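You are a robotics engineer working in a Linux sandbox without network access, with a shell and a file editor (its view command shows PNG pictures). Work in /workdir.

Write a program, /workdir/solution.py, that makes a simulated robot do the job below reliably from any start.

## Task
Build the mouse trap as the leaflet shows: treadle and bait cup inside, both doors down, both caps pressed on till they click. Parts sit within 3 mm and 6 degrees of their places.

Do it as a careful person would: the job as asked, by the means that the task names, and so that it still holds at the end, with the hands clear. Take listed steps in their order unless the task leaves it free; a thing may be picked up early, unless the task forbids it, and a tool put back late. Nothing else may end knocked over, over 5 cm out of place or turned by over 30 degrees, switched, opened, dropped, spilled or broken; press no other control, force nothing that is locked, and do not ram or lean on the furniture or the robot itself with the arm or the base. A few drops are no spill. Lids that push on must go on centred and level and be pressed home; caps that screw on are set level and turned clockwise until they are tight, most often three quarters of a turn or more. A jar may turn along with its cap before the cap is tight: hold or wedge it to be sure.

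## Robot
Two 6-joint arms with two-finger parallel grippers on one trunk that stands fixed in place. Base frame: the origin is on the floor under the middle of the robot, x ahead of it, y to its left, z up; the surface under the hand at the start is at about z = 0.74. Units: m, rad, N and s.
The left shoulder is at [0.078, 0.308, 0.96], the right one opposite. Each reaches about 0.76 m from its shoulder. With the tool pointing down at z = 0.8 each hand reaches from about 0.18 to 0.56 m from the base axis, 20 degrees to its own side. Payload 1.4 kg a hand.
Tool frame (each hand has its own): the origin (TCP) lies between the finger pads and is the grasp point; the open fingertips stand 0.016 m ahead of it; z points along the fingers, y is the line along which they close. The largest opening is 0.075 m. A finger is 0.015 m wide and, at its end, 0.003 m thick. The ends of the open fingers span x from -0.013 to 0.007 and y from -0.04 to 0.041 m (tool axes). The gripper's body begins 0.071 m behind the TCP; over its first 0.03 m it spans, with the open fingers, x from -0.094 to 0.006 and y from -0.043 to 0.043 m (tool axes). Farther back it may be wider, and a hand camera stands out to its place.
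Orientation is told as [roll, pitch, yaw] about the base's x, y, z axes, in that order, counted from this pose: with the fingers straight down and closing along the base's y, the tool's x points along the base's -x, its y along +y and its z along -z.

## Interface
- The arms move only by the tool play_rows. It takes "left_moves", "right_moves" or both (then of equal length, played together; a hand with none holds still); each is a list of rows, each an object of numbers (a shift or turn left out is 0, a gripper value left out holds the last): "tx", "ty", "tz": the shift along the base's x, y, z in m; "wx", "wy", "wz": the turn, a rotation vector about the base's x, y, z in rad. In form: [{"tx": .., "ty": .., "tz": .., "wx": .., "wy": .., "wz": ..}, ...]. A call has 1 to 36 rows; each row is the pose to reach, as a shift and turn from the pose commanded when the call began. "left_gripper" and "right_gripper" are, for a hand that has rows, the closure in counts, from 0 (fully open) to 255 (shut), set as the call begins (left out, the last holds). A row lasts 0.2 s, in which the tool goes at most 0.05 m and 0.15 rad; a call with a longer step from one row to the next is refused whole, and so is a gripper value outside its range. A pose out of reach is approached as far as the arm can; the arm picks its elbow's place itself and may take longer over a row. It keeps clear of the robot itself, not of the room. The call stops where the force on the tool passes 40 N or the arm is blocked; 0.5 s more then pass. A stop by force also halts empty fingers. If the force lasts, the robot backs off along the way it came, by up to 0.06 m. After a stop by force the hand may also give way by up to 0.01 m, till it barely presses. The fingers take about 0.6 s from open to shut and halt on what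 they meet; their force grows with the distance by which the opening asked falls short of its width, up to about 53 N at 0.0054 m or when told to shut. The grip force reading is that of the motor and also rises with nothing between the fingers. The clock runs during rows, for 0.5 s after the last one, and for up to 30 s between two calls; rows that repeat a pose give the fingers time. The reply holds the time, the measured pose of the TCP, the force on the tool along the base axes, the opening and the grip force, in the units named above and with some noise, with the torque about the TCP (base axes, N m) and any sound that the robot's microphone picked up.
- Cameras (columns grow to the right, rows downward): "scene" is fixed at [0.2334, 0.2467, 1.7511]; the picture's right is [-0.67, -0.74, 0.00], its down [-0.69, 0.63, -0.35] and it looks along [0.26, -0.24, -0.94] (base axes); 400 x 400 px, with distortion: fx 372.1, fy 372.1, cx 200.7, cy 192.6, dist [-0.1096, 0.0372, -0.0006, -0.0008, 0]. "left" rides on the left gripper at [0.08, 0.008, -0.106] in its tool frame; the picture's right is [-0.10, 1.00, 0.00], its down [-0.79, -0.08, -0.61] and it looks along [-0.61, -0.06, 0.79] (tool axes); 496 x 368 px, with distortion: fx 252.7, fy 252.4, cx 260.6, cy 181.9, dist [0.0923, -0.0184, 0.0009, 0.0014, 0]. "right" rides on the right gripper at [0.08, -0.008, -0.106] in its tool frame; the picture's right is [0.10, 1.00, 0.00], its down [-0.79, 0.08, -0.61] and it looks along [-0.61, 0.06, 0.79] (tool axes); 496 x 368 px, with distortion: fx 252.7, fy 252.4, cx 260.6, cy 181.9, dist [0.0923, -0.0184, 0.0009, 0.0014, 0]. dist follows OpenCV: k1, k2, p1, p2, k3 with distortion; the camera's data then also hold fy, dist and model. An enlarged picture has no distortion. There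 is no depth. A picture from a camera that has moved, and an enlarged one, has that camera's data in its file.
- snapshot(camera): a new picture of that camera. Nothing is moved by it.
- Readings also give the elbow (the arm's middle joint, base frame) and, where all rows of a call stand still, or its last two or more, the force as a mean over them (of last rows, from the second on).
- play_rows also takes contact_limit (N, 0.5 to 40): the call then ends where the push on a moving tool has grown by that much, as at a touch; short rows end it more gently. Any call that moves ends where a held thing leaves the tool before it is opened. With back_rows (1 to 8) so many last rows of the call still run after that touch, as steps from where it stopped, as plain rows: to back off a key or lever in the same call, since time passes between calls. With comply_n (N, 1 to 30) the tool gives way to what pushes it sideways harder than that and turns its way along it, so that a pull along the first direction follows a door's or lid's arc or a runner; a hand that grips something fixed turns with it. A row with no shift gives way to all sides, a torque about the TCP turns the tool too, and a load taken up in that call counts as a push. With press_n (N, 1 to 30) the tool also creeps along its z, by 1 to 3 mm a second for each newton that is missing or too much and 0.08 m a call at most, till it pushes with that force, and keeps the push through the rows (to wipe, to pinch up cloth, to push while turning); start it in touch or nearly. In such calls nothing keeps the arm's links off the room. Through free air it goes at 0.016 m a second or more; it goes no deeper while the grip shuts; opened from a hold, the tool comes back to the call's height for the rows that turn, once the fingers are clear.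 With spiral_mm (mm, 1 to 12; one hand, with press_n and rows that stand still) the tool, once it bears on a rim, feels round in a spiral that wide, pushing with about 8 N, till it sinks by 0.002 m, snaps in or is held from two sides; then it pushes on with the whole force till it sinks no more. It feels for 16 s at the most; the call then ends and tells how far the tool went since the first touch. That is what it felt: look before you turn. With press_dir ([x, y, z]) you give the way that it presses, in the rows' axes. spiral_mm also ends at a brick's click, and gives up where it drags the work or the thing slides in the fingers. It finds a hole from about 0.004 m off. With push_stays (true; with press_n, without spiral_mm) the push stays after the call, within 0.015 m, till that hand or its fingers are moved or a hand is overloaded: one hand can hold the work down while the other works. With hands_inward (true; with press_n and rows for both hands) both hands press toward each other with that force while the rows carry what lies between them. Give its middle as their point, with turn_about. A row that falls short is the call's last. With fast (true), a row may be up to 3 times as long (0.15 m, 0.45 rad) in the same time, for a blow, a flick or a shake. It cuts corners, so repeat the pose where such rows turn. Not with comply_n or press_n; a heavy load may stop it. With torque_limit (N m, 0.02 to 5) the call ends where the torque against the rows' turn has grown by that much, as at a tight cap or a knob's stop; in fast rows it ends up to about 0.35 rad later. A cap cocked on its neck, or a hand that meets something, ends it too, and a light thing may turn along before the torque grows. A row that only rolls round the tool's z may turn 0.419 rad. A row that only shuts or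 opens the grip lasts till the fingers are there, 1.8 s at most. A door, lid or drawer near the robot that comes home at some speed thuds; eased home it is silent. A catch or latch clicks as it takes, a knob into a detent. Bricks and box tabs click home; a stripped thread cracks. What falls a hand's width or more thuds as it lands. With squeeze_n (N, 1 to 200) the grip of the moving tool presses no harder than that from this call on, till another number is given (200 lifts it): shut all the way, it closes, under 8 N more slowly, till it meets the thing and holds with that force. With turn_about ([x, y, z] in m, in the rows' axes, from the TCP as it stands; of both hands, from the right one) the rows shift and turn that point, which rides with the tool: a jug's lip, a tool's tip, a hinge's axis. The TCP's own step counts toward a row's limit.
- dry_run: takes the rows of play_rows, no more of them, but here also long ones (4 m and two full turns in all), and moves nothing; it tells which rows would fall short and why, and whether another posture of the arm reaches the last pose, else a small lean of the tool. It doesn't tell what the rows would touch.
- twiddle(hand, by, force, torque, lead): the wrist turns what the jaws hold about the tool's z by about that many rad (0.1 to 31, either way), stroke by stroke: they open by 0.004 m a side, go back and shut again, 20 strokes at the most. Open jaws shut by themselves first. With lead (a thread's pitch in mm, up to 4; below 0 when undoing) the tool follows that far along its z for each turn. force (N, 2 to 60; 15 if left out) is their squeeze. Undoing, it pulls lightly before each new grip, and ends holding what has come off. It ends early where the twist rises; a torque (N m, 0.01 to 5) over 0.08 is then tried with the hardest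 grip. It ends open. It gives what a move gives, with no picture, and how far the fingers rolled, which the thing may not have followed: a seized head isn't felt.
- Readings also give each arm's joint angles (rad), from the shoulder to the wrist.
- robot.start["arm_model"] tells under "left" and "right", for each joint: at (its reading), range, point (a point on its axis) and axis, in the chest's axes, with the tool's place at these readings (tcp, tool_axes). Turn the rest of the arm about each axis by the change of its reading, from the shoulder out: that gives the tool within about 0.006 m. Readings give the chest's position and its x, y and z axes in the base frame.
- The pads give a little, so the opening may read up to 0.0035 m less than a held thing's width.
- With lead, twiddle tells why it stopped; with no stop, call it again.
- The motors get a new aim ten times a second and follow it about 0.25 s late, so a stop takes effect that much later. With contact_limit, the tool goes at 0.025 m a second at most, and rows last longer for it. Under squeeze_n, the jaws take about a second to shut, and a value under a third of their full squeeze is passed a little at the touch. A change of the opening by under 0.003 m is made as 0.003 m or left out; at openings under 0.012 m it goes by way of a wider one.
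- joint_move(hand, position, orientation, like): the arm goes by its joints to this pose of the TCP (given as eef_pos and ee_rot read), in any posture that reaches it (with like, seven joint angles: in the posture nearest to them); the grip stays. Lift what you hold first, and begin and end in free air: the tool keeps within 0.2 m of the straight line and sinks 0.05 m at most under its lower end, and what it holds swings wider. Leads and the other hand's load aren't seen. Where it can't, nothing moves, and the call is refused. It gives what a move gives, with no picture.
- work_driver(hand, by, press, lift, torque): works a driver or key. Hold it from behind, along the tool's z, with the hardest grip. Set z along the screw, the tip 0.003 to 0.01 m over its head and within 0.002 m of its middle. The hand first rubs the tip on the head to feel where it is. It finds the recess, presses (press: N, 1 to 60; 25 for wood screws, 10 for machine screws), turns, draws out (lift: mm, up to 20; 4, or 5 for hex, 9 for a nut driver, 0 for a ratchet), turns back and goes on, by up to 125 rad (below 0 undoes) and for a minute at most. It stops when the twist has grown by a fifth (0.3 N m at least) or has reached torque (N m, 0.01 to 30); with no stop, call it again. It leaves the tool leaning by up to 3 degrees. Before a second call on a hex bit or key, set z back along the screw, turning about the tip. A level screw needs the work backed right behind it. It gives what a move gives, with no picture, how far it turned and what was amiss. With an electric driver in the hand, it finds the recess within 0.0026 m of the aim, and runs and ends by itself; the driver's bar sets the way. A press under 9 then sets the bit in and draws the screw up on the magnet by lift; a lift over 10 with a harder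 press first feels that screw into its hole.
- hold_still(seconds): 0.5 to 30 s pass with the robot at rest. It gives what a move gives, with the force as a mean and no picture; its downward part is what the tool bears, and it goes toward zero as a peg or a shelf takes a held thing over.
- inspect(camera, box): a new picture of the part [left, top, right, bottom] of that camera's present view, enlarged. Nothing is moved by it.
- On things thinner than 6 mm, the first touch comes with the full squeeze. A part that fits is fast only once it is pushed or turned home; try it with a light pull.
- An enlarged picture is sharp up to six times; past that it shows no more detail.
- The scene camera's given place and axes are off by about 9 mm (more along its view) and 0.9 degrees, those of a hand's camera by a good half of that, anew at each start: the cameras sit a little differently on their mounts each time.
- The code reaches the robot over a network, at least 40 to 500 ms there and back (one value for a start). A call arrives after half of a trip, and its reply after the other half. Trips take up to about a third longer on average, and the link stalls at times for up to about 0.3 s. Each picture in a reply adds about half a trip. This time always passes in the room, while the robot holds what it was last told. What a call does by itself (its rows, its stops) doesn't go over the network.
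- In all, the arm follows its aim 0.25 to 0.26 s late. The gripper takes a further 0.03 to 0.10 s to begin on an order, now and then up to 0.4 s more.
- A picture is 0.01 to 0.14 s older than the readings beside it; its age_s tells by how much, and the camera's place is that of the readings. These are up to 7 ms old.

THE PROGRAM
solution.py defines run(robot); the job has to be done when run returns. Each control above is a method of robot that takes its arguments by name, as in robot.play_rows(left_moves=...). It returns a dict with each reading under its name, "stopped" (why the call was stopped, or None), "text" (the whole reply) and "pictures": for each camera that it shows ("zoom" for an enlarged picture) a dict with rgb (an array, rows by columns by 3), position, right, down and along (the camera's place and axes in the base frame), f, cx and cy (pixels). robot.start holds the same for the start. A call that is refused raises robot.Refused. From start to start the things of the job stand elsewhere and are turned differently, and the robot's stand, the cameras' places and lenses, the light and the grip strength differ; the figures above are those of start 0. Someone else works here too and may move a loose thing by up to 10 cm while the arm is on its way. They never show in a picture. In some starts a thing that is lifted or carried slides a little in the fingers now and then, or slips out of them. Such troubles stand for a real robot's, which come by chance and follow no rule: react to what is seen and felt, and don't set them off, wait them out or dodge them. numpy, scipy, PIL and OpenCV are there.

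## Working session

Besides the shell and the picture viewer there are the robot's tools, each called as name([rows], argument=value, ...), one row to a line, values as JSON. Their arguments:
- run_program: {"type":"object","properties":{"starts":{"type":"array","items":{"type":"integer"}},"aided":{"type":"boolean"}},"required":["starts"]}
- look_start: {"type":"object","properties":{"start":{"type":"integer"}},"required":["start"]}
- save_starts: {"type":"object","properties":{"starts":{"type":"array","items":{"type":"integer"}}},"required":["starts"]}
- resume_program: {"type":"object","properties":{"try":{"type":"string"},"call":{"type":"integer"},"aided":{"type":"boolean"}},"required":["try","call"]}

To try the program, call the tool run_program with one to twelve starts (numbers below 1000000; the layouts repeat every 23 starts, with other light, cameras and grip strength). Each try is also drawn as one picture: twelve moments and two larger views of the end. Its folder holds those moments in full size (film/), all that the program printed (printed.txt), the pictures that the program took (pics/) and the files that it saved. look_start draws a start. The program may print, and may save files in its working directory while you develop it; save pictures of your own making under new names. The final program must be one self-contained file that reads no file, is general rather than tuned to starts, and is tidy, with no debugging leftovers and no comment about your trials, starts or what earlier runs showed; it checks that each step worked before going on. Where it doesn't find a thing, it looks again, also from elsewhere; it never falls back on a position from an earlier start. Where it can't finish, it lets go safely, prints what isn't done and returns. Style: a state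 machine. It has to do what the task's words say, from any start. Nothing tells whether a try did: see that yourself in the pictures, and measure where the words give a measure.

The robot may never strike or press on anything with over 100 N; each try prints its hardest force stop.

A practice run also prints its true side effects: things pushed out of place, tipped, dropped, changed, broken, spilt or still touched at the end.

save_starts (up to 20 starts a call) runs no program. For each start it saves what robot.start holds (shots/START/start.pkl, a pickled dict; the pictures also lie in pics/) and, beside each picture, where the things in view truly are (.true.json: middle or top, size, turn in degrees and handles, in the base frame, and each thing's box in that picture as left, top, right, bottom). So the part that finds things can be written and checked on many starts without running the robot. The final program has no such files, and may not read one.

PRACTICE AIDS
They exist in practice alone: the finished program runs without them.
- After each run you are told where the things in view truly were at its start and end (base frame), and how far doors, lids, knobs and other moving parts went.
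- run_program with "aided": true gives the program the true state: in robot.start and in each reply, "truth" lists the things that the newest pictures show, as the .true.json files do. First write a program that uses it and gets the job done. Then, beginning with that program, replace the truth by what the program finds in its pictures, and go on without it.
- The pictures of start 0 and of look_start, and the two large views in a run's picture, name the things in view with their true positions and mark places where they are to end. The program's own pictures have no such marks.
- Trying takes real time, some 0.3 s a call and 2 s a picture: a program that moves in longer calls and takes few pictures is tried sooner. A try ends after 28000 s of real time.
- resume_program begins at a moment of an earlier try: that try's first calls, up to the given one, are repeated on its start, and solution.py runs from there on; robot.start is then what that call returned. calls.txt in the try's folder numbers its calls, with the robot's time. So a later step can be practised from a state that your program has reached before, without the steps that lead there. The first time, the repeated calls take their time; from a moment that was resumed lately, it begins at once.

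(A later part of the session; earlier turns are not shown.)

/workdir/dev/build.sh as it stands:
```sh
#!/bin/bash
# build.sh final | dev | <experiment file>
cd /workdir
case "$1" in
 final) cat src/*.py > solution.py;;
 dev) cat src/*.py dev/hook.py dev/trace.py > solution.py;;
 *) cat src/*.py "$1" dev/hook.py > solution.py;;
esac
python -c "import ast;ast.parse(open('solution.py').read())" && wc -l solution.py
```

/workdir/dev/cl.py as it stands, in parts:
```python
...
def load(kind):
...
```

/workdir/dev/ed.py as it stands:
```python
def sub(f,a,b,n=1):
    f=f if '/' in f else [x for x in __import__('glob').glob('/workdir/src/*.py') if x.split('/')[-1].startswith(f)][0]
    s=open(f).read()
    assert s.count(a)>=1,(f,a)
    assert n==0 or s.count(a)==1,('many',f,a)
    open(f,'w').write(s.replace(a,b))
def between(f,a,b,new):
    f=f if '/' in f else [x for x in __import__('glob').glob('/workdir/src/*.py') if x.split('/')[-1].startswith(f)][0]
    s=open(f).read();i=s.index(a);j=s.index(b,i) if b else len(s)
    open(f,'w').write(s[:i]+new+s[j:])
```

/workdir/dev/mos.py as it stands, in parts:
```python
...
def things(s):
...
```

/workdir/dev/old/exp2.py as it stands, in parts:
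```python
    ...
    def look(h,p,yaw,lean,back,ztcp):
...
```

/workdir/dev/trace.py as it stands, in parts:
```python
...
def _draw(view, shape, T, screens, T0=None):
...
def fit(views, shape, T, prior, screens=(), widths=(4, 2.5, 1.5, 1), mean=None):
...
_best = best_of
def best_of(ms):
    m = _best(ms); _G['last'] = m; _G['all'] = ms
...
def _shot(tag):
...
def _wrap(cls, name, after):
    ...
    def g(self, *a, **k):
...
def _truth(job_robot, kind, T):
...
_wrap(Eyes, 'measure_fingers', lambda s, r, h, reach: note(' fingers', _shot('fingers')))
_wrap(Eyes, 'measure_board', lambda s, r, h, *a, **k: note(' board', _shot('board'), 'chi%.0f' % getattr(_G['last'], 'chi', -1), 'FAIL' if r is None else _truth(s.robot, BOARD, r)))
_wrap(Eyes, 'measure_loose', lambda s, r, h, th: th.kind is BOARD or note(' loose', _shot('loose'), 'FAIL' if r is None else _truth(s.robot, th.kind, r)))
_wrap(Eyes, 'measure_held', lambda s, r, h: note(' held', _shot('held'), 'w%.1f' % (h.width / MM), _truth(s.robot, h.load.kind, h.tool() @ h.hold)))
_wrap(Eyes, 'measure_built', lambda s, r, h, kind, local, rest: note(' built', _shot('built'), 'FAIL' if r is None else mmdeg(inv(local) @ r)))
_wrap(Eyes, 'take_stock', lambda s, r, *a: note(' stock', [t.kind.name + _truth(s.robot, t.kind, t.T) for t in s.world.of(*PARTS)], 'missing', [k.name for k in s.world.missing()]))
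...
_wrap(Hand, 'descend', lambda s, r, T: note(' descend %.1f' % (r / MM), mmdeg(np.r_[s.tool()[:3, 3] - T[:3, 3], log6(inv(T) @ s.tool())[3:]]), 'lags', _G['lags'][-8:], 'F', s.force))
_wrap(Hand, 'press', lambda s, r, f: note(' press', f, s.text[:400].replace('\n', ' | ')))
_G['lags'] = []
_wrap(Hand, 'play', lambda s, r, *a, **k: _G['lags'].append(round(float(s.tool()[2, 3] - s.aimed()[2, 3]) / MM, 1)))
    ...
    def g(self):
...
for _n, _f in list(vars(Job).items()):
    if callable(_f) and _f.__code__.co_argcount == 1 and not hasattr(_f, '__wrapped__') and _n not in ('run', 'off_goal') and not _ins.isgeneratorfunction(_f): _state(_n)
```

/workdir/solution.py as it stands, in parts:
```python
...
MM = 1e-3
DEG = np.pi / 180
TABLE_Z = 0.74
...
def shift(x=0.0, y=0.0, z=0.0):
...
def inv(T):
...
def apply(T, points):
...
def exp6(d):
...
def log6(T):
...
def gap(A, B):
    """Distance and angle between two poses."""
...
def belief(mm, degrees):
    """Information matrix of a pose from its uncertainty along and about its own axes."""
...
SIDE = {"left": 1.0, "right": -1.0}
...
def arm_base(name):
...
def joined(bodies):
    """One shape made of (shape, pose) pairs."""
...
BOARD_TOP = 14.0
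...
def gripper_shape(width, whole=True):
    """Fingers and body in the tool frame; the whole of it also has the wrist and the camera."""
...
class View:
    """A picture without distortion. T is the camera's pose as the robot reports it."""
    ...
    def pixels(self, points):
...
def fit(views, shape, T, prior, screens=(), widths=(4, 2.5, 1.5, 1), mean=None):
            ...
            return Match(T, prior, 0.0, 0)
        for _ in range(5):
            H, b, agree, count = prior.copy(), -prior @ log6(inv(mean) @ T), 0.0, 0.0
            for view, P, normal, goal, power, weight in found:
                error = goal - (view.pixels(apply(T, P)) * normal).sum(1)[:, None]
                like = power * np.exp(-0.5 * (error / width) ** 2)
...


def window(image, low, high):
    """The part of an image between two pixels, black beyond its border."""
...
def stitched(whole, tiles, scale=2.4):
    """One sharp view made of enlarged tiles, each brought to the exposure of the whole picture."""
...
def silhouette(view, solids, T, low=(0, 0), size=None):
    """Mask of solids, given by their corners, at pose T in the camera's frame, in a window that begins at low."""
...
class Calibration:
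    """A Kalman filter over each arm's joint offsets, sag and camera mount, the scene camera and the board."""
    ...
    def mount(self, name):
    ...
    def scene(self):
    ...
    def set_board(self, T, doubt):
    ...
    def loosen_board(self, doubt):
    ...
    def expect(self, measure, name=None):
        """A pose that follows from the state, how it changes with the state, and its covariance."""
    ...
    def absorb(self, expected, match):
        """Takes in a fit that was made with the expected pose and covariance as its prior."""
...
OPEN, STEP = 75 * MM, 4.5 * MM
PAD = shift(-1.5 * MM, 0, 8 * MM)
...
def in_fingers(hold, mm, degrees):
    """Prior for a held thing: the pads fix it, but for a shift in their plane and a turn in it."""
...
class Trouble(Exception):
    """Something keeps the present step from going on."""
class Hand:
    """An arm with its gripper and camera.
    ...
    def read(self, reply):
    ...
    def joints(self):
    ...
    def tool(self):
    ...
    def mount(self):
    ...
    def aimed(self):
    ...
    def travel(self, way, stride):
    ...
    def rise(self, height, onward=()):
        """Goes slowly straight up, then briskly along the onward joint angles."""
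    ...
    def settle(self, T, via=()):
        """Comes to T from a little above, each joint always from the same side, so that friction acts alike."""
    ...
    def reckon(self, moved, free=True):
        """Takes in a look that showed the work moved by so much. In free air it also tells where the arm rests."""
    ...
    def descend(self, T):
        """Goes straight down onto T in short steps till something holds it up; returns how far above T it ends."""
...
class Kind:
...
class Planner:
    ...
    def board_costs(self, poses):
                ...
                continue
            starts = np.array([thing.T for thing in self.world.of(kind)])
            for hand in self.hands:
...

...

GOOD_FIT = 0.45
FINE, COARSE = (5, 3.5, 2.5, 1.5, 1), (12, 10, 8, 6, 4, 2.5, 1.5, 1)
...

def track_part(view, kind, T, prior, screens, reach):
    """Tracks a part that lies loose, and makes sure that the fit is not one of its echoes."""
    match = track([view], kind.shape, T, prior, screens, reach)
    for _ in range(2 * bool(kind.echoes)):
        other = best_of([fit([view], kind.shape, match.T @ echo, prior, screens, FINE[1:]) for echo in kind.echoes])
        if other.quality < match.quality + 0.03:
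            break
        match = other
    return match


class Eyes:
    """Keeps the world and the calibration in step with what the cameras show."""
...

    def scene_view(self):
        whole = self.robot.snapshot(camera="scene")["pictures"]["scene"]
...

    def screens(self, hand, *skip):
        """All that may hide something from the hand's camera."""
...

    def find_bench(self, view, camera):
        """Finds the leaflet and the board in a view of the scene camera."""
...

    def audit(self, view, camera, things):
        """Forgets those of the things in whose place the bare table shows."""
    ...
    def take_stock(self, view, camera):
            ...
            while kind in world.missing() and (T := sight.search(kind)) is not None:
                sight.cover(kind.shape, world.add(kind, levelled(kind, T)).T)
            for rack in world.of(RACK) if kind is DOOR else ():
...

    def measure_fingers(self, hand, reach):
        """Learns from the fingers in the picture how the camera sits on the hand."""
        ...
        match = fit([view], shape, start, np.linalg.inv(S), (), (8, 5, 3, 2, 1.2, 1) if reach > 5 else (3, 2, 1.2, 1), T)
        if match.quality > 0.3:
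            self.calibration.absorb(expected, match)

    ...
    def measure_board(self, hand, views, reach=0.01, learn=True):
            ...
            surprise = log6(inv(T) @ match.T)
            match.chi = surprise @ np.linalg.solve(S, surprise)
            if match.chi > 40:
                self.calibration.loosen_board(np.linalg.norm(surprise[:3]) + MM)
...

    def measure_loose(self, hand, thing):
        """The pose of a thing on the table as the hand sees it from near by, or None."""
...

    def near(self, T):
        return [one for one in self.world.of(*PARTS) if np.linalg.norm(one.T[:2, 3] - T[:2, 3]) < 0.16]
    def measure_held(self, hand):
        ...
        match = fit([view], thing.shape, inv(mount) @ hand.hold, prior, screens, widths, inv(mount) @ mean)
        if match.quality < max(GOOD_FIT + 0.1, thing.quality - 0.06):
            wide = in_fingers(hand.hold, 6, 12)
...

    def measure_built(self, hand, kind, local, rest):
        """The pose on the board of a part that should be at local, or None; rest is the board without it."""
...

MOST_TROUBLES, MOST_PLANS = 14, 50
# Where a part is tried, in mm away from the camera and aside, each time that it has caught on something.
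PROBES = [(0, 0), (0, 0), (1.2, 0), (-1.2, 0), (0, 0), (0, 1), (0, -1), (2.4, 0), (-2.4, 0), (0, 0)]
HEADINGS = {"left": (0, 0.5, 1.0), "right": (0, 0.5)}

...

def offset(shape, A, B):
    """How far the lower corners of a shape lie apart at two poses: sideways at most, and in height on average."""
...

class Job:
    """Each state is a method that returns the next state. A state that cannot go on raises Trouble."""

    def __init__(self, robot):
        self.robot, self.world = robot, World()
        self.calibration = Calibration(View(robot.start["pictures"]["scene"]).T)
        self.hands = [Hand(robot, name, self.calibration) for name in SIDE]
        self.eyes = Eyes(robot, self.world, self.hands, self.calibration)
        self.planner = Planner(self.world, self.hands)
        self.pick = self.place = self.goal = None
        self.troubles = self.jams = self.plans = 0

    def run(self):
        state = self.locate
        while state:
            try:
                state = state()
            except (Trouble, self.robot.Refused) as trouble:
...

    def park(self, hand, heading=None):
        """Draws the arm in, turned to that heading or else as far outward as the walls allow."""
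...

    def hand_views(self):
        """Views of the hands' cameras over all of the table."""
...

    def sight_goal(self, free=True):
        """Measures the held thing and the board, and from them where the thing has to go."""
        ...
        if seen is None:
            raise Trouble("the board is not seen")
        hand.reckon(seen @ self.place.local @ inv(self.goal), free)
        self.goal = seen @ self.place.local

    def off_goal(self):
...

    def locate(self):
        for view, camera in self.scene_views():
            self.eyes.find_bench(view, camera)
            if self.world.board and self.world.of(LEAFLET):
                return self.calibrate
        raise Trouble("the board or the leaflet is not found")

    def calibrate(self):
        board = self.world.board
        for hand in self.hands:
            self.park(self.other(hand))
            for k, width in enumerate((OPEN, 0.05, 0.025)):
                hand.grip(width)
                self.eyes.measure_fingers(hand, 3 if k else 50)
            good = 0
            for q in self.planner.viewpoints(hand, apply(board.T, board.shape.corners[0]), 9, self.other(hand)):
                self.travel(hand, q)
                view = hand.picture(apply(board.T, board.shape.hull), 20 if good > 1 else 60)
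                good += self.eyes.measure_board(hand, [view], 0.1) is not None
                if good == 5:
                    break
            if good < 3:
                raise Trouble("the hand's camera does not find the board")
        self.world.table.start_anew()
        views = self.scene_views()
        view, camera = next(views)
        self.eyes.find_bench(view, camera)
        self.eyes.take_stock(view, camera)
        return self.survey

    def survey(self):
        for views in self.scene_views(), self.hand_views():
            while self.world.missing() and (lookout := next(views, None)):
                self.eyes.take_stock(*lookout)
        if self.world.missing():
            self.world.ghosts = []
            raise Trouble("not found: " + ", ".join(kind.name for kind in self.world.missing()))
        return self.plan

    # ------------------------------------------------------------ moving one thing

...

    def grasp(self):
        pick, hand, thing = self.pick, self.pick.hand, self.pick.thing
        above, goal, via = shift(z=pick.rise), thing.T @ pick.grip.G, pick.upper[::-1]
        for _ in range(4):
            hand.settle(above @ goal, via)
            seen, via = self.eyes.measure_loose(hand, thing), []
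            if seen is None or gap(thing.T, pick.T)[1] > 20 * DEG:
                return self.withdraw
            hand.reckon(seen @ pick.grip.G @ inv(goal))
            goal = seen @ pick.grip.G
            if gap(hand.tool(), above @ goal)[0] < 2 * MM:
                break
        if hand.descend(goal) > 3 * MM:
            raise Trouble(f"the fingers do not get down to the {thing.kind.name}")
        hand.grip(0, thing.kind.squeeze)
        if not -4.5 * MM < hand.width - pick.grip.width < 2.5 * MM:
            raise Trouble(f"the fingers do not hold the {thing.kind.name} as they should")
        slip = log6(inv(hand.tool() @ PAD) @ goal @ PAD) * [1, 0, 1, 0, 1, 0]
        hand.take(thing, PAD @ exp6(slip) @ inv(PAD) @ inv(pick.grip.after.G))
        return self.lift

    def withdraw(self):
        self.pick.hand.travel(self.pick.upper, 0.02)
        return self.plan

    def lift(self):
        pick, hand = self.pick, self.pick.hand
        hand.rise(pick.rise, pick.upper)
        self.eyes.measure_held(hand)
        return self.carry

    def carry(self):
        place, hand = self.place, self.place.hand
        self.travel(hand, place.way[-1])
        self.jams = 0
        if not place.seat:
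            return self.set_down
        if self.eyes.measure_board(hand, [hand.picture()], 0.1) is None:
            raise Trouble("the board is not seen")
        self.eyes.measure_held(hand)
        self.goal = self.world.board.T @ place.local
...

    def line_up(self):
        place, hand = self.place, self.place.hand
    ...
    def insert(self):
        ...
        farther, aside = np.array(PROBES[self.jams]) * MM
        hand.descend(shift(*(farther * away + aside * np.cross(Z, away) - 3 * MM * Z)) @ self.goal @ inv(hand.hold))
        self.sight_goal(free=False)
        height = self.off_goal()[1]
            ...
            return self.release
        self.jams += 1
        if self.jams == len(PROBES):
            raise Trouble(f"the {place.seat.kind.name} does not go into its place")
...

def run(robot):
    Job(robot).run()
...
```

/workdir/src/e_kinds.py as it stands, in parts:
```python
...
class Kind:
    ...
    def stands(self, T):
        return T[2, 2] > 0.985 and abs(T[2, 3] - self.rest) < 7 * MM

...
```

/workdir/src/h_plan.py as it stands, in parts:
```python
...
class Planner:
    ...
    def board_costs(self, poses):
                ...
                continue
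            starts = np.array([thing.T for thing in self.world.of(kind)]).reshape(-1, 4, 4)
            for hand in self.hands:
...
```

```bash
cd /workdir; cat > /tmp/e3.py <<'E'
exec(open('/workdir/dev/ed.py').read())
sub('h_','for thing in self.world.of(kind)]).reshape(-1, 4, 4)','for thing in self.world.of(kind)])')
sub('e_','abs(T[2, 3] - self.rest) < 7 * MM','abs(T[2, 3] - self.rest) < 5 * MM')
between('i_','GOOD_FIT = 0.45','def best_of','')
between('i_','def track_part','class Eyes','''def track_part(view, kind, T, prior, screens, reach):
    """Tracks a loose part, and makes sure that the fit is not one that only looks alike."""
    if kind is TUNNEL:
        return Weave(view, kind.shape, T, screens).fit(T, prior, screens)
    match = track([view], kind.shape, T, prior, screens, reach)
    if kind is TREADLE and (other := fit([view], kind.shape, match.T @ HALF_TURN, prior, screens)).quality > match.quality + 0.03:
        return other
    return match


''')
between('i_','    def scene_view(','    def screens','''    def sharp_view(self, camera):
        """All that a camera shows, enlarged, and the plain picture of it."""
        whole = self.robot.snapshot(camera=camera)["pictures"][camera]
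        size = np.tile(whole["rgb"].shape[1::-1], 2)
        boxes = [(size * [x, y, x + 6, y + 6] // 16).tolist() for y in (0, 5, 10) for x in (0, 5, 10)]
        return stitched(whole, [self.robot.inspect(camera=camera, box=box)["pictures"]["zoom"] for box in boxes]), whole

    def scene_view(self):
        (view, whole), camera = self.sharp_view("scene"), self.calibration.scene()
        self.world.table.take_in(View(whole), camera)
        view.blind |= silhouette(view, FRAME.shape.corners[:1], inv(camera))
        for hand in self.hands:
            blind_arm(view, camera, hand.name, hand.joints())
        return view, camera

    def hand_view(self, hand, sharp=False):
        view = self.sharp_view(hand.name)[0] if sharp else hand.picture()
        fingers = silhouette(view, gripper_shape(hand.width, False).corners, inv(hand.mount()))
        view.blind |= cv2.dilate(fingers, np.ones((11, 11)))
        return view, hand.camera()

''')
between('i_','    def find_bench','    def audit','''    def find_leaflet(self, view, camera):
        world = self.world
        T = Sight(view, camera, world.table).search(LEAFLET)
        if T is not None:
            world.things = [thing for thing in world.things if thing.kind is not LEAFLET]
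            world.add(LEAFLET, T)

    def find_board(self, view, camera):
        """Finds the board, with all that is built on it, in a view of the scene camera; tells whether it is found."""
        world, calibration, board = self.world, self.calibration, self.world.board
        kind = Kind("board", board.shape if board else BOARD.shape, 1, BOARD.look, rest=BOARD_TOP)
        T = Sight(view, camera, world.table, world.of(LEAFLET)).search(kind)
        if T is None:
            return False
        if board:
            T = min((T, T @ HALF_TURN), key=lambda T: gap(T, board.T)[1])
        if not board or gap(T, board.T)[0] > 8 * MM or gap(T, board.T)[1] > 4 * DEG:
            calibration.set_board(BOARD.levelled(T), 0.05)
            expected = calibration.expect(lambda: inv(calibration.scene()) @ calibration.board())
            calibration.absorb(expected, fit([view], kind.shape, expected[0], np.linalg.inv(expected[2])))
            world.board = board or world.add(BOARD, T)
            world.board.T = calibration.board()
        return True

    def settle_flip(self, hand):
        """Makes sure from near by which end of the bare board is which."""
        board = self.world.board
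        view, T = hand.picture(apply(board.T, board.shape.hull), 20), inv(hand.camera()) @ board.T
        same, flipped = (fit([view], board.shape, T @ R, belief(2, 1), self.screens(hand, board)) for R in (np.eye(4), HALF_TURN))
        if flipped.quality > same.quality + 0.03:
            board.T = board.T @ HALF_TURN
            self.calibration.set_board(board.T, 3 * MM)

''')
sub('i_','world.add(kind, levelled(kind, T)).T','world.add(kind, kind.levelled(T)).T')
sub('i_','''    def measure_fingers''','''    def close_sight(self, hand, kind):
        """A sharp sight for finding a fallen part, which may lie on the board, next to its like."""
        world = self.world
        self.measure_board(hand, [hand.picture()])
        twins = [Thing(kind, world.board.T @ T) for seat, T in world.built.items() if seat.kind is kind]
        return Sight(*self.hand_view(hand, True), world.table, world.of(LEAFLET, *PARTS) + twins, [world.board])

    def measure_fingers''')
sub('i_','''            match.chi = surprise @ np.linalg.solve(S, surprise)
            if match.chi > 40:''','''            if surprise @ np.linalg.solve(S, surprise) > 40:''')
between('i_','    def measure_loose','    def near','''    def measure_loose(self, hand, thing, reach=6 * MM):
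        """The pose of a loose thing as the hand sees it from near by, or None."""
        kind, view = thing.kind, hand.picture(apply(thing.T, thing.shape.hull), 25)
        if kind is BOARD:
            return self.measure_board(hand, [view])
        camera = hand.camera()
        match = track_part(view, kind, inv(camera) @ thing.T, loose(kind, thing.T, 4, 4), self.screens(hand, thing), reach)
        if match.quality < GOOD_FIT:
            return None
        self.world.move(thing, (kind.levelled if kind.stands(thing.T) else kind.at_rest)(camera @ match.T))
        return camera @ match.T

    def find_again(self, hand, thing):
        """Looks for a part in and round the place where it was last seen; tells whether it is found."""
        world, kind = self.world, thing.kind
        if not kind.stands(thing.T):
            return self.measure_loose(hand, thing, 12 * MM) is not None
        view, camera = self.hand_view(hand)
        screens, back = self.screens(hand, thing, thing.stand), inv(camera)
        known = [one for one in world.of(LEAFLET, BOARD, *PARTS) if one is not thing]
        places = [thing.T, Sight(view, camera, world.table, known).search(kind)]
        matches = [track_part(view, kind, back @ T, loose(kind, kind.levelled(T), 5, 5), screens, 8 * MM)
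                   for T in places if T is not None]
        matches[0].quality += 0.05
        match = best_of(matches)
        self.audit(view, camera, [one for one in self.near(thing.T) if one is not thing])
        if match.quality < GOOD_FIT:
            return False
        world.move(thing, kind.like(kind.levelled(camera @ match.T), thing.T))
        return self.measure_loose(hand, thing) is not None or gap(thing.T, places[0])[0] > 0.02

''')
between('i_','        if match.quality < max(GOOD_FIT + 0.1','        if match.quality > 0.3:\n            hand.hold','''        if match.quality < max(GOOD_FIT + 0.1, (thing.quality or 0.72) - 0.06):
            wide = in_fingers(hand.hold, 6, 12)
            slips = [PAD @ exp6([x * MM, 0, z * MM, 0, angle * DEG, 0]) @ inv(PAD) @ hand.hold
                     for x, z in ((0, 0), (0, 4), (0, 8), (4, 2), (-4, 2)) for angle in (0, -7, 7, -16, 16, -28, 28)]
            other = best_of([fit([view], thing.shape, inv(mount) @ T, wide, screens, (8, 5, 3, 1.5, 1)) for T in slips])
            if other.quality > max(GOOD_FIT, match.quality + 0.1):
                match = other
                hand.trust(mount @ match.T, 1.2, 1.5)
''')
between('i_','    def measure_built',None,'''    def sees_seated(self, hand, seat, local):
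        """Whether the hand's camera shows that a part sits in the seat, turned as in pose local."""
        board, kind, rest = self.world.board, seat.kind, self.world.assembly(seat)
        views = [hand.picture(apply(board.T @ local, kind.shape.hull), 40), hand.picture()]
        before, board.shape = board.shape, joined([(rest, np.eye(4)), (kind.shape, local)])
        seen, board.shape = self.measure_board(hand, views), before
        if seen is None:
            return False
        T, prior = inv(hand.camera()) @ seen, belief(1.5, (1, 1, 0.5 if kind.round else 2))
        match = track(views[:1], kind.shape, T @ local, prior, self.screens(hand, board) + [(rest, T, 0)], 5 * MM)
        return match.quality > GOOD_FIT and seat.takes(inv(T) @ match.T)
''')

between('j_','MOST_TROUBLES','# Where a part','MOST_TROUBLES, MOST_PLANS, MOST_SEARCHES = 14, 60, 3\n')
between('j_','class Job:','    def run(self)','''class Job:
    """Each state is a method that returns the next state. A state that cannot go on raises Trouble.

    pick and place are the holds of the present move, and busy is the one of them that is being worked on.
    """

    def __init__(self, robot):
        self.robot, self.world = robot, World()
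        self.calibration = Calibration(View(robot.start["pictures"]["scene"]).T)
        self.hands = [Hand(robot, name, self.calibration) for name in SIDE]
        self.eyes = Eyes(robot, self.world, self.hands, self.calibration)
        self.planner = Planner(self.world, self.hands)
        self.pick = self.place = self.busy = self.goal = None
        self.troubles = self.jams = self.plans = self.reroutes = self.searches = 0
        self.calibrated, self.pressed = False, set()

''')
sub('j_','''    def park(self''','''    def back_off(self, hand):
        """Takes the hand, with what it holds, up above all that stands on the table."""
        height = SAFE_Z + 0.02 - min(lowest(shape, hand.tool() @ at) for shape, at in hand.bodies())
        if height > 0.005:
            hand.relax()
            ways = (way_up(hand, hand.tool(), share * height, height, 0) for share in (0.9, 0.6, 0.3, 0.1))
            drawn_in = hand.joints() + 0.4 * (resting(0) - hand.joints()) * [0, 1, 1, 1, 0, 0]
            hand.travel(next(filter(None, ways), [drawn_in]), 0.008)

    def park(self''')
between('j_','    def hand_views','    def sight_goal','''    def lookouts(self, hand, points, count):
        """Takes the hand to postures from which its camera sees these points, and yields it at each."""
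        self.park(self.other(hand))
        for q in self.planner.viewpoints(hand, points, count, self.other(hand)):
            self.travel(hand, q)
            yield hand

    def nearest_first(self, point):
        return sorted(self.hands, key=lambda hand: np.linalg.norm(arm_base(hand.name) - point))

    def board_lookouts(self, count):
        board = self.world.board
        for hand in self.nearest_first(board.T[:3, 3]):
            yield from self.lookouts(hand, apply(board.T, board.shape.corners[0]), count)

    def hand_views(self):
        """Views of the hands' cameras over all of the table."""
        for hand in self.hands:
            for x, y in (0.35, 0.12), (0.6, 0.12), (0.55, 0.4), (0.28, 0.45):
                for _ in self.lookouts(hand, square((x, y * SIDE[hand.name]), 0.1, 0.15), 1):
                    yield self.eyes.hand_view(hand)

    def hunting_grounds(self, lost):
        """Where a lost part may be: where it was last, and where the scene camera shows its colour."""
        world, kind = self.world, lost.kind
        grounds = [] if lost.T is None else [apply(lost.T, lost.shape.middle)]
        yield from grounds
        for view, camera in self.scene_views():
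            sight = Sight(view, camera, world.table, world.of(LEAFLET, BOARD, *PARTS))
            for place, _ in sight.spots(kind, sight.evidence(kind, kind.look.gloss / 2))[:2]:
                if all(np.linalg.norm((place - other)[:2]) > 0.06 for other in grounds):
                    grounds.append(place)
                    yield place

    def unconfirmed(self, seats):
        """Those of the filled seats whose parts the hands' cameras do not show in them."""
        lookouts = self.board_lookouts(2)
        while seats and (hand := next(lookouts, None)):
            seats = [seat for seat in seats if not self.eyes.sees_seated(hand, seat, self.world.built[seat])]
        return seats

    def astray(self):
        """Whether the load has slid in the fingers, or its seat has moved, too far for the planned way."""
        place = self.place
        slid, turned = gap(PAD, place.hand.hold @ place.grip.G @ PAD)
        moved, swung = gap(self.world.board.T @ place.local, place.T) if place.seat else (0, 0)
        return slid > 5 * MM or turned > 6 * DEG or moved > 12 * MM or swung > 8 * DEG

''')
sub('j_','''def offset(shape''','''def square(middle, dx, dy):
    """The corners of a patch of the table."""
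    return np.array([(middle[0] + x, middle[1] + y, TABLE_Z) for x in (-dx, dx) for y in (-dy, dy)])


def offset(shape''')
sub('j_','''            raise Trouble("the board is not seen")
        hand.reckon(seen @ self.place''','''            raise Trouble("the board is not seen")
        if free and hand.load.quality < 0.3:
            raise Trouble(f"the {hand.load.kind.name} is not seen in the fingers")
        hand.reckon(seen @ self.place''')
between('j_','    def locate(self)','    def grasp(self)','''    def locate(self):
        self.world.forget(self.world.board or Thing(BOARD, None))
        self.world.board = None
        for view, camera in self.scene_views():
            self.eyes.find_leaflet(view, camera)
            if (self.world.board or self.eyes.find_board(view, camera)) and self.world.of(LEAFLET):
                return self.calibrate
        raise Trouble("the board or the leaflet is not found")

    def calibrate(self):
        board = self.world.board
        for hand in self.hands:
            self.park(self.other(hand))
            for k, width in enumerate((OPEN, 0.05, 0.025)):
                hand.grip(width)
                self.eyes.measure_fingers(hand, 3 if k else 50)
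            good = 0
            for _ in self.lookouts(hand, apply(board.T, board.shape.corners[0]), 9):
                view = hand.picture(apply(board.T, board.shape.hull), 20 if good > 1 else 60)
                good += self.eyes.measure_board(hand, [view], 0.1) is not None
                if good == 5:
                    break
            if good < 3:
                raise Trouble("the hand's camera does not find the board")
            self.eyes.settle_flip(hand)
        self.calibrated = True
        self.world.table.start_anew()
        view, camera = next(self.scene_views())
        self.eyes.find_leaflet(view, camera)
        self.eyes.take_stock(view, camera)
        return self.survey

    def survey(self):
        """Looks for the missing parts, standing on the table. Those that are not found may have fallen."""
        for views in self.scene_views(), self.hand_views():
            while self.world.missing() and (lookout := next(views, None)):
                self.eyes.take_stock(*lookout)
        if self.world.missing():
            self.world.ghosts, self.world.lost = [], [Thing(kind, None) for kind in self.world.missing()]
        return self.plan

    def hunt(self):
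        """Looks for a part that may have fallen."""
        world = self.world
        lost = world.lost.pop(0)
        kind, seats = lost.kind, [seat for seat in world.open_seats() if seat.kind is lost.kind]
        for ground in self.hunting_grounds(lost):
            for hand in self.nearest_first(ground):
                sights = [self.eyes.close_sight(hand, kind) for _ in self.lookouts(hand, square(ground, 0.07, 0.07), 3)]
                sights = [sight for sight in sights if sight.wood is not None]
                likely = [world.board.T @ seat.T @ R for seat in seats for R in kind.turns[:2]]
                T = Hunt(kind, sights, world.of(LEAFLET, BOARD, *PARTS)).search(ground, likely) if len(sights) > 1 else None
                if T is not None:
                    local = inv(world.board.T) @ T
                    seat = next((seat for seat in seats if seat.takes(local)), None)
                    if seat and (kind is not CAP or seat in self.pressed):
                        world.build_in(seat, local)
                    else:
                        world.add(kind, kind.at_rest(T))
                    return self.plan
        self.searches += 1
        if self.searches == MOST_SEARCHES:
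            print(f"The {kind.name} is nowhere to be seen.")
            return self.give_up
        return self.plan

    def find_board(self):
        """After a trouble: makes sure where the board and the loose parts are."""
        loads = [hand.load for hand in self.hands if hand.load]
        if self.world.board in loads:
            return self.reroute
        for view, camera in self.scene_views():
            if self.eyes.find_board(view, camera):
                break
        self.eyes.audit(view, camera, [thing for thing in self.world.of(*PARTS) if thing not in loads])
        self.calibration.loosen_board(3 * MM)
        if loads:
            return self.reroute
        if not any(self.eyes.measure_board(hand, [hand.picture()], 0.05) is not None for hand in self.board_lookouts(2)):
            raise Trouble("the board is not seen")
        return self.verify

    def verify(self):
        """Looks over the parts that are built in, as long as the tunnel does not shut them in."""
        if not any(seat.kind is TUNNEL for seat in self.world.built):
            for seat in self.unconfirmed(list(self.world.built)):
                self.world.reopen(seat)
        return self.plan

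    # ------------------------------------------------------------ moving one thing

    def plan(self):
        if not self.world.open_seats():
            return self.review
        if self.world.lost:
            return self.hunt
        if self.world.missing():
            return self.survey
        self.plans += 1
        move = self.plans < MOST_PLANS and self.planner.next_move()
        if not move:
            print(f"There is no way to fetch the {self.world.open_seats()[0].kind.name}.")
            return self.give_up
        self.pick, self.place = move
        return self.approach

    def approach(self):
        pick, hand, thing = self.pick, self.pick.hand, self.pick.thing
        self.busy, self.reroutes = pick, 0
        self.world.move(thing, pick.T)
        self.park(self.other(hand))
        hand.grip(pick.opening)
        self.travel(hand, pick.way[-1])
        if thing is self.world.board:
            if self.eyes.measure_board(hand, [hand.picture()], 0.1) is None:
                return self.find_board
        elif not self.eyes.find_again(hand, thing):
            self.world.miss(thing)
            return self.plan
        distance, angle = gap(thing.T, pick.T)
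        if distance > 8 * MM or angle > 10 * DEG or self.world.missing():
            return self.plan
        return self.grasp

''')
between('j_','    def grasp(self)','    def line_up(self)','''    def grasp(self):
        pick, hand, thing = self.pick, self.pick.hand, self.pick.thing
        above, goal, via = shift(z=pick.rise), thing.T @ pick.grip.G, pick.upper[::-1]
        for _ in range(4):
            hand.settle(above @ goal, via)
            seen, via = self.eyes.measure_loose(hand, thing), []
            if seen is None or gap(thing.T, pick.T)[0] > 12 * MM or gap(thing.T, pick.T)[1] > 15 * DEG:
                return self.withdraw
            hand.reckon(seen @ pick.grip.G @ inv(goal))
            goal = seen @ pick.grip.G
            if gap(hand.tool(), above @ goal)[0] < 2 * MM:
                break
        if hand.descend(goal) > 3 * MM:
            raise Trouble(f"the fingers do not get down to the {thing.kind.name}")
        hand.grip(0, thing.kind.squeeze)
        if not max(pick.grip.width - 4.5 * MM, pick.grip.width / 3) < hand.width < pick.grip.width + 4 * MM:
            hand.grip(pick.opening)
            raise Trouble(f"the fingers do not hold the {thing.kind.name} as they should")
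        slip = log6(inv(hand.tool() @ PAD) @ goal @ PAD) * [1, 0, 1, 0, 1, 0]
        hand.take(thing, PAD @ exp6(slip) @ inv(PAD) @ inv(pick.grip.after.G))
        self.busy, self.jams = self.place, 0
        if thing.kind is CAP and self.place.seat and gap(thing.T, self.place.T)[0] < 7 * MM:
            self.goal = thing.kind.like(self.place.T, thing.T)
            self.place.local = inv(self.world.board.T) @ self.goal
            return self.press
        return self.lift

    def withdraw(self):
        self.planner.failed.append(self.pick)
        self.pick.hand.travel(self.pick.upper, 0.02)
        return self.plan

    def lift(self):
        pick, hand = self.pick, self.pick.hand
        hand.rise(pick.rise, pick.upper)
        self.eyes.measure_held(hand)
        return self.carry

    def reroute(self):
        """Plans anew for the thing in the fingers. If that has happened often, the thing is put down."""
        pick, seat = self.pick, self.place.seat
        self.back_off(pick.hand)
        self.eyes.measure_held(pick.hand)
        self.reroutes += 1
        place = self.reroutes < 6 and self.planner.reroute(pick, seat if self.reroutes < 3 else None)
        if not place:
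            print(f"There is no place for the {pick.thing.kind.name}.")
            return self.give_up
        self.busy = self.place = place
        self.jams = 0
        return self.carry

    def carry(self):
        place, hand = self.place, self.place.hand
        if not self.astray():
            self.travel(hand, place.way[-1])
            if place.seat and self.eyes.measure_board(hand, [hand.picture()], 0.1) is None:
                raise Trouble("the board is not seen")
            self.eyes.measure_held(hand)
        if self.astray():
            return self.reroute
        if not place.seat:
            return self.set_down
        self.goal = self.world.board.T @ place.local
        hand.settle(shift(z=place.rise - 0.005) @ self.goal @ inv(hand.hold), place.upper[::-1])
        self.sight_goal()
        return self.line_up

    def set_down(self):
        place, hand = self.place, self.place.hand
        hand.settle(shift(z=place.rise) @ place.T @ inv(hand.hold), place.upper[::-1])
        hand.reckon(np.eye(4))
        self.eyes.measure_held(hand)
        if self.astray():
            return self.reroute
        hand.descend(shift(z=-12 * MM) @ place.T @ inv(hand.hold))
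        return self.release

''')
sub('j_','''        for _ in range(5):
            hand.settle(shift(z=place.seat.gate)''','''        for _ in range(5):
            if self.astray():
                return self.reroute
            hand.settle(shift(z=place.seat.gate)''')
sub('j_','''        hand.descend(shift(*(farther * away + aside * np.cross(Z, away) - 3 * MM * Z)) @ self.goal @ inv(hand.hold))
''','''        down = (2 if place.seat.kind is CAP else -3) * MM
        hand.descend(shift(*(farther * away + aside * np.cross(Z, away) + down * Z)) @ self.goal @ inv(hand.hold))
''')
between('j_','        self.jams += 1\n','def run(robot)','''        return self.unjam

    def unjam(self):
        place, hand = self.place, self.place.hand
        self.jams += 1
        if self.jams == len(PROBES):
            raise Trouble(f"the {place.seat.kind.name} does not go into its place")
        hand.relax()
        hand.rise((self.goal @ inv(hand.hold) - hand.aimed())[2, 3] + place.seat.gate + 3 * MM)
        hand.trust(hand.hold, 0.6, 0.5)
        self.calibration.loosen_board(MM)
        return self.line_up

    def press(self):
        """Pushes a cap on, harder and harder, till it clicks."""
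        hand = self.place.hand
        for force in PRESSES:
            if not hand.press(self.goal @ inv(hand.hold), force) or "snap" in hand.heard and force >= FIRM:
                break
        hand.relax()
        if "snap" not in hand.heard:
            self.sight_goal(free=False)
            if self.off_goal()[1] > 1.2 * MM:
                return self.unjam
        self.pressed.add(self.place.seat)
        return self.release

    def release(self):
        place, hand, thing, world = self.place, self.place.hand, self.place.thing, self.world
        hand.relax()
        thing.T, hand.load, self.busy = hand.tool() @ hand.hold, None, None
        standing = thing.kind.stands(place.T) and thing.T[2, 2] > 0.95
        if standing:
            thing.T = thing.kind.levelled(thing.T)
        if thing is world.board:
            self.planner.board_moves += 1
            self.calibration.set_board(BOARD.levelled(thing.T), 4 * MM)
        elif not standing or thing.kind is DOOR:
            world.lose(thing)
        hand.grip(place.opening)
        if place.clear is not None:
            hand.glide(hand.aimed() @ place.clear)
        if place.seat:
            hand.rise(0.03)
            return self.check
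        hand.rise(place.rise, place.upper)
        if thing is world.board:
            if self.eyes.measure_board(hand, [hand.picture()], 0.03) is None:
                return self.find_board
            return self.verify
        if thing in world.things and not self.eyes.find_again(hand, thing):
            world.lose(thing)
        return self.plan

    def check(self):
        place, hand, world = self.place, self.place.hand, self.world
        self.calibration.loosen_board(0.3 * MM)
        seated = self.eyes.sees_seated(hand, place.seat, place.local)
        if seated:
            world.lost.remove(place.thing)
            world.build_in(place.seat, place.local)
        hand.rise(place.rise - 0.03, place.upper)
        if not seated:
            raise Trouble(f"the {place.seat.kind.name} is not seen in its place")
        return self.verify if [seat.kind for seat in world.open_seats()[:1]] == [TUNNEL] else self.plan

    # ------------------------------------------------------------ troubles and ending

    def recover(self):
        for hand in self.hands:
            if hand.dropped():
                thing, hand.load, self.busy = hand.load, None, None
                thing.T = hand.tool() @ hand.hold
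                if thing is self.world.board:
                    thing.T = BOARD.levelled(thing.T)
                    self.calibration.set_board(thing.T, 0.02)
                else:
                    self.world.lose(thing)
            self.back_off(hand)
        if self.busy:
            self.planner.failed.append(self.busy)
            self.busy = None
        return self.find_board if self.calibrated else self.locate

    def review(self):
        amiss = self.unconfirmed([seat for seat in self.world.built if seat.kind not in (TREADLE, CUP)])
        for hand in self.hands:
            with suppress(Trouble, self.robot.Refused):
                self.park(hand)
        print("Not seen in place at the last look: " + ", ".join(seat.kind.name for seat in amiss) if amiss
              else "The trap is built.")

    def give_up(self):
        """Puts down what is held, takes the hands away and tells what is left to do."""
        for hand in self.hands:
            if hand.load and not hand.dropped():
                with suppress(Trouble, self.robot.Refused):
                    self.back_off(hand)
                    place = self.planner.reroute(self.pick, None) or self.pick
                    self.travel(hand, place.way[-1])
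                    hand.settle(shift(z=place.rise) @ place.T @ place.grip.G, place.upper[::-1])
                with suppress(Trouble, self.robot.Refused):
                    hand.descend(shift(z=-0.012) @ laid(hand.load.shape, hand.tool() @ hand.hold) @ inv(hand.hold))
            with suppress(Trouble, self.robot.Refused):
                opening, hand.load = hand.width + 0.015 * bool(hand.load), None
                hand.relax()
                hand.grip(opening)
                self.back_off(hand)
        print("Not built in:", ", ".join(seat.kind.name for seat in self.world.open_seats()) or "nothing")


''')
sub('j_','HEADINGS = ','PRESSES, FIRM = (3, 7, 11, 15, 21, 28), 11\nHEADINGS = ')

# ---- tracing
t='/workdir/dev/trace.py'
sub(t,"'chi%.0f' % getattr(_G['last'], 'chi', -1), ","")
sub(t,"lambda s, r, h, th: th.kind is BOARD","lambda s, r, h, th, *a: th.kind is BOARD")
sub(t,"_wrap(Eyes, 'measure_built', lambda s, r, h, kind, local, rest: note(' built', _shot('built'), 'FAIL' if r is None else mmdeg(inv(local) @ r)))","_wrap(Eyes, 'sees_seated', lambda s, r, h, seat, local: note(' built', seat.kind.name, _shot('built'), 'ok' if r else 'FAIL'))\n_wrap(Weave, 'fit', lambda s, r, *a: _G.update(last=r))\n_wrap(Eyes, 'find_board', lambda s, r, *a: note(' scene board', r and _truth(s.robot, BOARD, s.world.board.T)))")
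sub(t,"_wrap(Hand, 'press', lambda s, r, f: note(' press', f, s.text[:400].replace('\\n', ' | ')))","_wrap(Hand, 'press', lambda s, r, T, f: note(' press', f, mmdeg(np.r_[s.tool()[:3, 3] - T[:3, 3], log6(inv(T) @ s.tool())[3:]]), 'F', s.force, s.heard))")
sub(t,"('run', 'off_goal')","('run', 'off_goal', 'astray')")
open(t,'a').write('''
def _hunt(s, r, near, likely=()):
    _os.makedirs('hunts', exist_ok=True); _G['h'] = _G.get('h', 0) + 1
    js = sorted(_G['js'], key=lambda j: -j[0]); _G['js'] = []
    ims = []
    for v in s.views:
        T = js[0][2] if js else None
        im = _draw(v, s.kind.shape, T, s.screens) if T is not None else v.rgb[::-1, ::-1, ::-1].copy()
        c = v.size - v.pixels(apply(v.at, apply(T, s.kind.shape.middle) if r is not None else np.r_[near[:2], 0.76])); h = 250 if r is not None else 480
        ims.append(cv2.resize(window(im, c - h, c + h), (500, 500), interpolation=cv2.INTER_AREA))
    cv2.imwrite('hunts/%d.jpg' % _G['h'], np.hstack(ims))
    _pk.dump(dict(kind=s.kind.name, near=near, likely=likely, T=r, table=(t := s.sights[0].table).cells, things=[(th.kind.name, th.T) for th in _G['job'].world.things[1:]], built=[(st.kind.name, T) for st, T in _G['job'].world.built.items()],
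        sights=[dict(png=cv2.imencode('.png', g.view.rgb)[1].tobytes(), blind=cv2.imencode('.png', g.view.blind)[1].tobytes(), f=g.view.f, centre=g.view.centre, camera=g.camera) for g in s.sights]), open('hunts/%d.pkl' % _G['h'], 'wb'))
    note(' HUNTED', _G['h'], s.kind.name, [(round(float(j[0])), round(float(j[1]), 2)) for j in js[:4]], 'NONE' if r is None else 'at %s up %s low %.1f' % (r[:3, 3].round(3), r[2, :3].round(2), (lowest(s.kind.shape, r) - TABLE_Z) / MM) + _truth(_G['job'].robot, s.kind, r))
_G['js'] = []
_wrap(Hunt, 'judged', lambda s, r, T: _G['js'].append(r))
_wrap(Hunt, 'search', _hunt)
_wrap(Job, '__init__', lambda s, r, robot: _G.update(job=s))
''')
E
python /tmp/e3.py; grep -n "levelled(\|Kind(" src/*.py | grep -v "\.levelled\|^src/e_"; dev/build.sh dev; python -m pyflakes solution.py 2>/dev/null | head; cat dev/t7.py dev/wl.py
```

```text
src/h_plan.py:201:                space = Thing(Kind("hand", gripper_shape(hold.opening)), hold.T @ hold.grip.G)
src/i_eyes.py:73:        kind = Kind("board", board.shape if board else BOARD.shape, 1, BOARD.look, rest=BOARD_TOP)
2741 solution.py
exec(open('/workdir/dev/wl.py').read())
S=[int(a) for a in sys.argv[1:]] or range(23)
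for s in S:
    W,hands,P,cal=world(s);out='';t0=time.time();n=0
    while W.open_seats() and n<25:
        for x in hands: x.q=REST.copy();x.load=None
        n+=1;mv=P.next_move()
        if not mv: out+=' STUCK at '+W.open_seats()[0].kind.name;break
        a,b=mv;th=a.thing;h=a.hand;o=[x for x in hands if x is not h][0]
        rt='';h.width=a.opening
        if W.route(h,a.way[-1],o) is None: rt+='!a'
        h.q=a.way[-1]-cal.error(h.name,a.way[-1]);h.load=th;h.hold=inv(a.grip.after.G);h.width=a.grip.width
        if W.route(h,b.way[-1],o) is None: rt+='!b'
        out+=' %s:%s%.0f%s%s%s'%(th.kind.name[:3],h.name[0].upper(),np.arccos(-a.grip.G[2,2])/DEG,'s'*(a.grip.after is not a.grip),'(%.1f,%.1f)'%(a.cost,b.cost) if max(a.cost,b.cost)>1.2 else '',rt)
        th.stand=None
        if b.seat: W.build_in(th,b.seat,inv(W.board.T)@b.T)
        else:
            out+='>[%.2f %.2f %.0f]'%(*b.T[:2,3],yaw_of(inv(a.T)@b.T)/DEG)
            if th is W.board: out+='from[%.2f %.2f]'%tuple(a.T[:2,3]);th.T=b.T;P.board_moves+=1
            else: th.T=b.T
    print(s,'%.0fs'%(time.time()-t0),out,flush=True)
exec(open('/workdir/dev/lib.py').read())
K={k.name:k for k in PARTS+(BOARD,LEAFLET)}
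class R: pass
def world(s):
    d=pickle.load(open(f'/workdir/dev/sv/{s}.pkl','rb'));r=R();r.start=d['start'];cal=Calibration(np.eye(4));hands=[Hand(r,n,cal) for n in SIDE]
    for h in hands: h.q=REST.copy()
    W=World();f=f'/workdir/dev/sv/{s}.room'
    if not os.path.exists(f):
        w=View(d['whole']);tb=Table();tb.take_in(w,w.T);v=stitched(d['whole'],d['tiles']);si=Sight(v,v.T,tb);L=si.search(LEAFLET);si.cover(LEAFLET.shape,L);B=si.search(BOARD)
        tB=truepose([t for t in d['things'] if 'board' in t['name']][0]);T=inv(v.T)@B
        m=fit([v],BOARD.shape,T,belief(15,1),widths=(4,3,2,1.2,1));cam=tB@inv(m.T);tb=Table();tb.take_in(w,cam)
        pickle.dump((tb.cells,Sight(v,cam,tb).search(LEAFLET)),open(f,'wb'))
    cells,L=pickle.load(open(f,'rb'));W.table.include(cells);W.add(LEAFLET,L)
    for t in d['things']:
        k=K.get(t['name'].split()[-1])
        if k and k is not LEAFLET:
            th=W.add(k,truepose(t))
            if k is BOARD: W.board=th
    return W,hands,Planner(W,hands),cal
```

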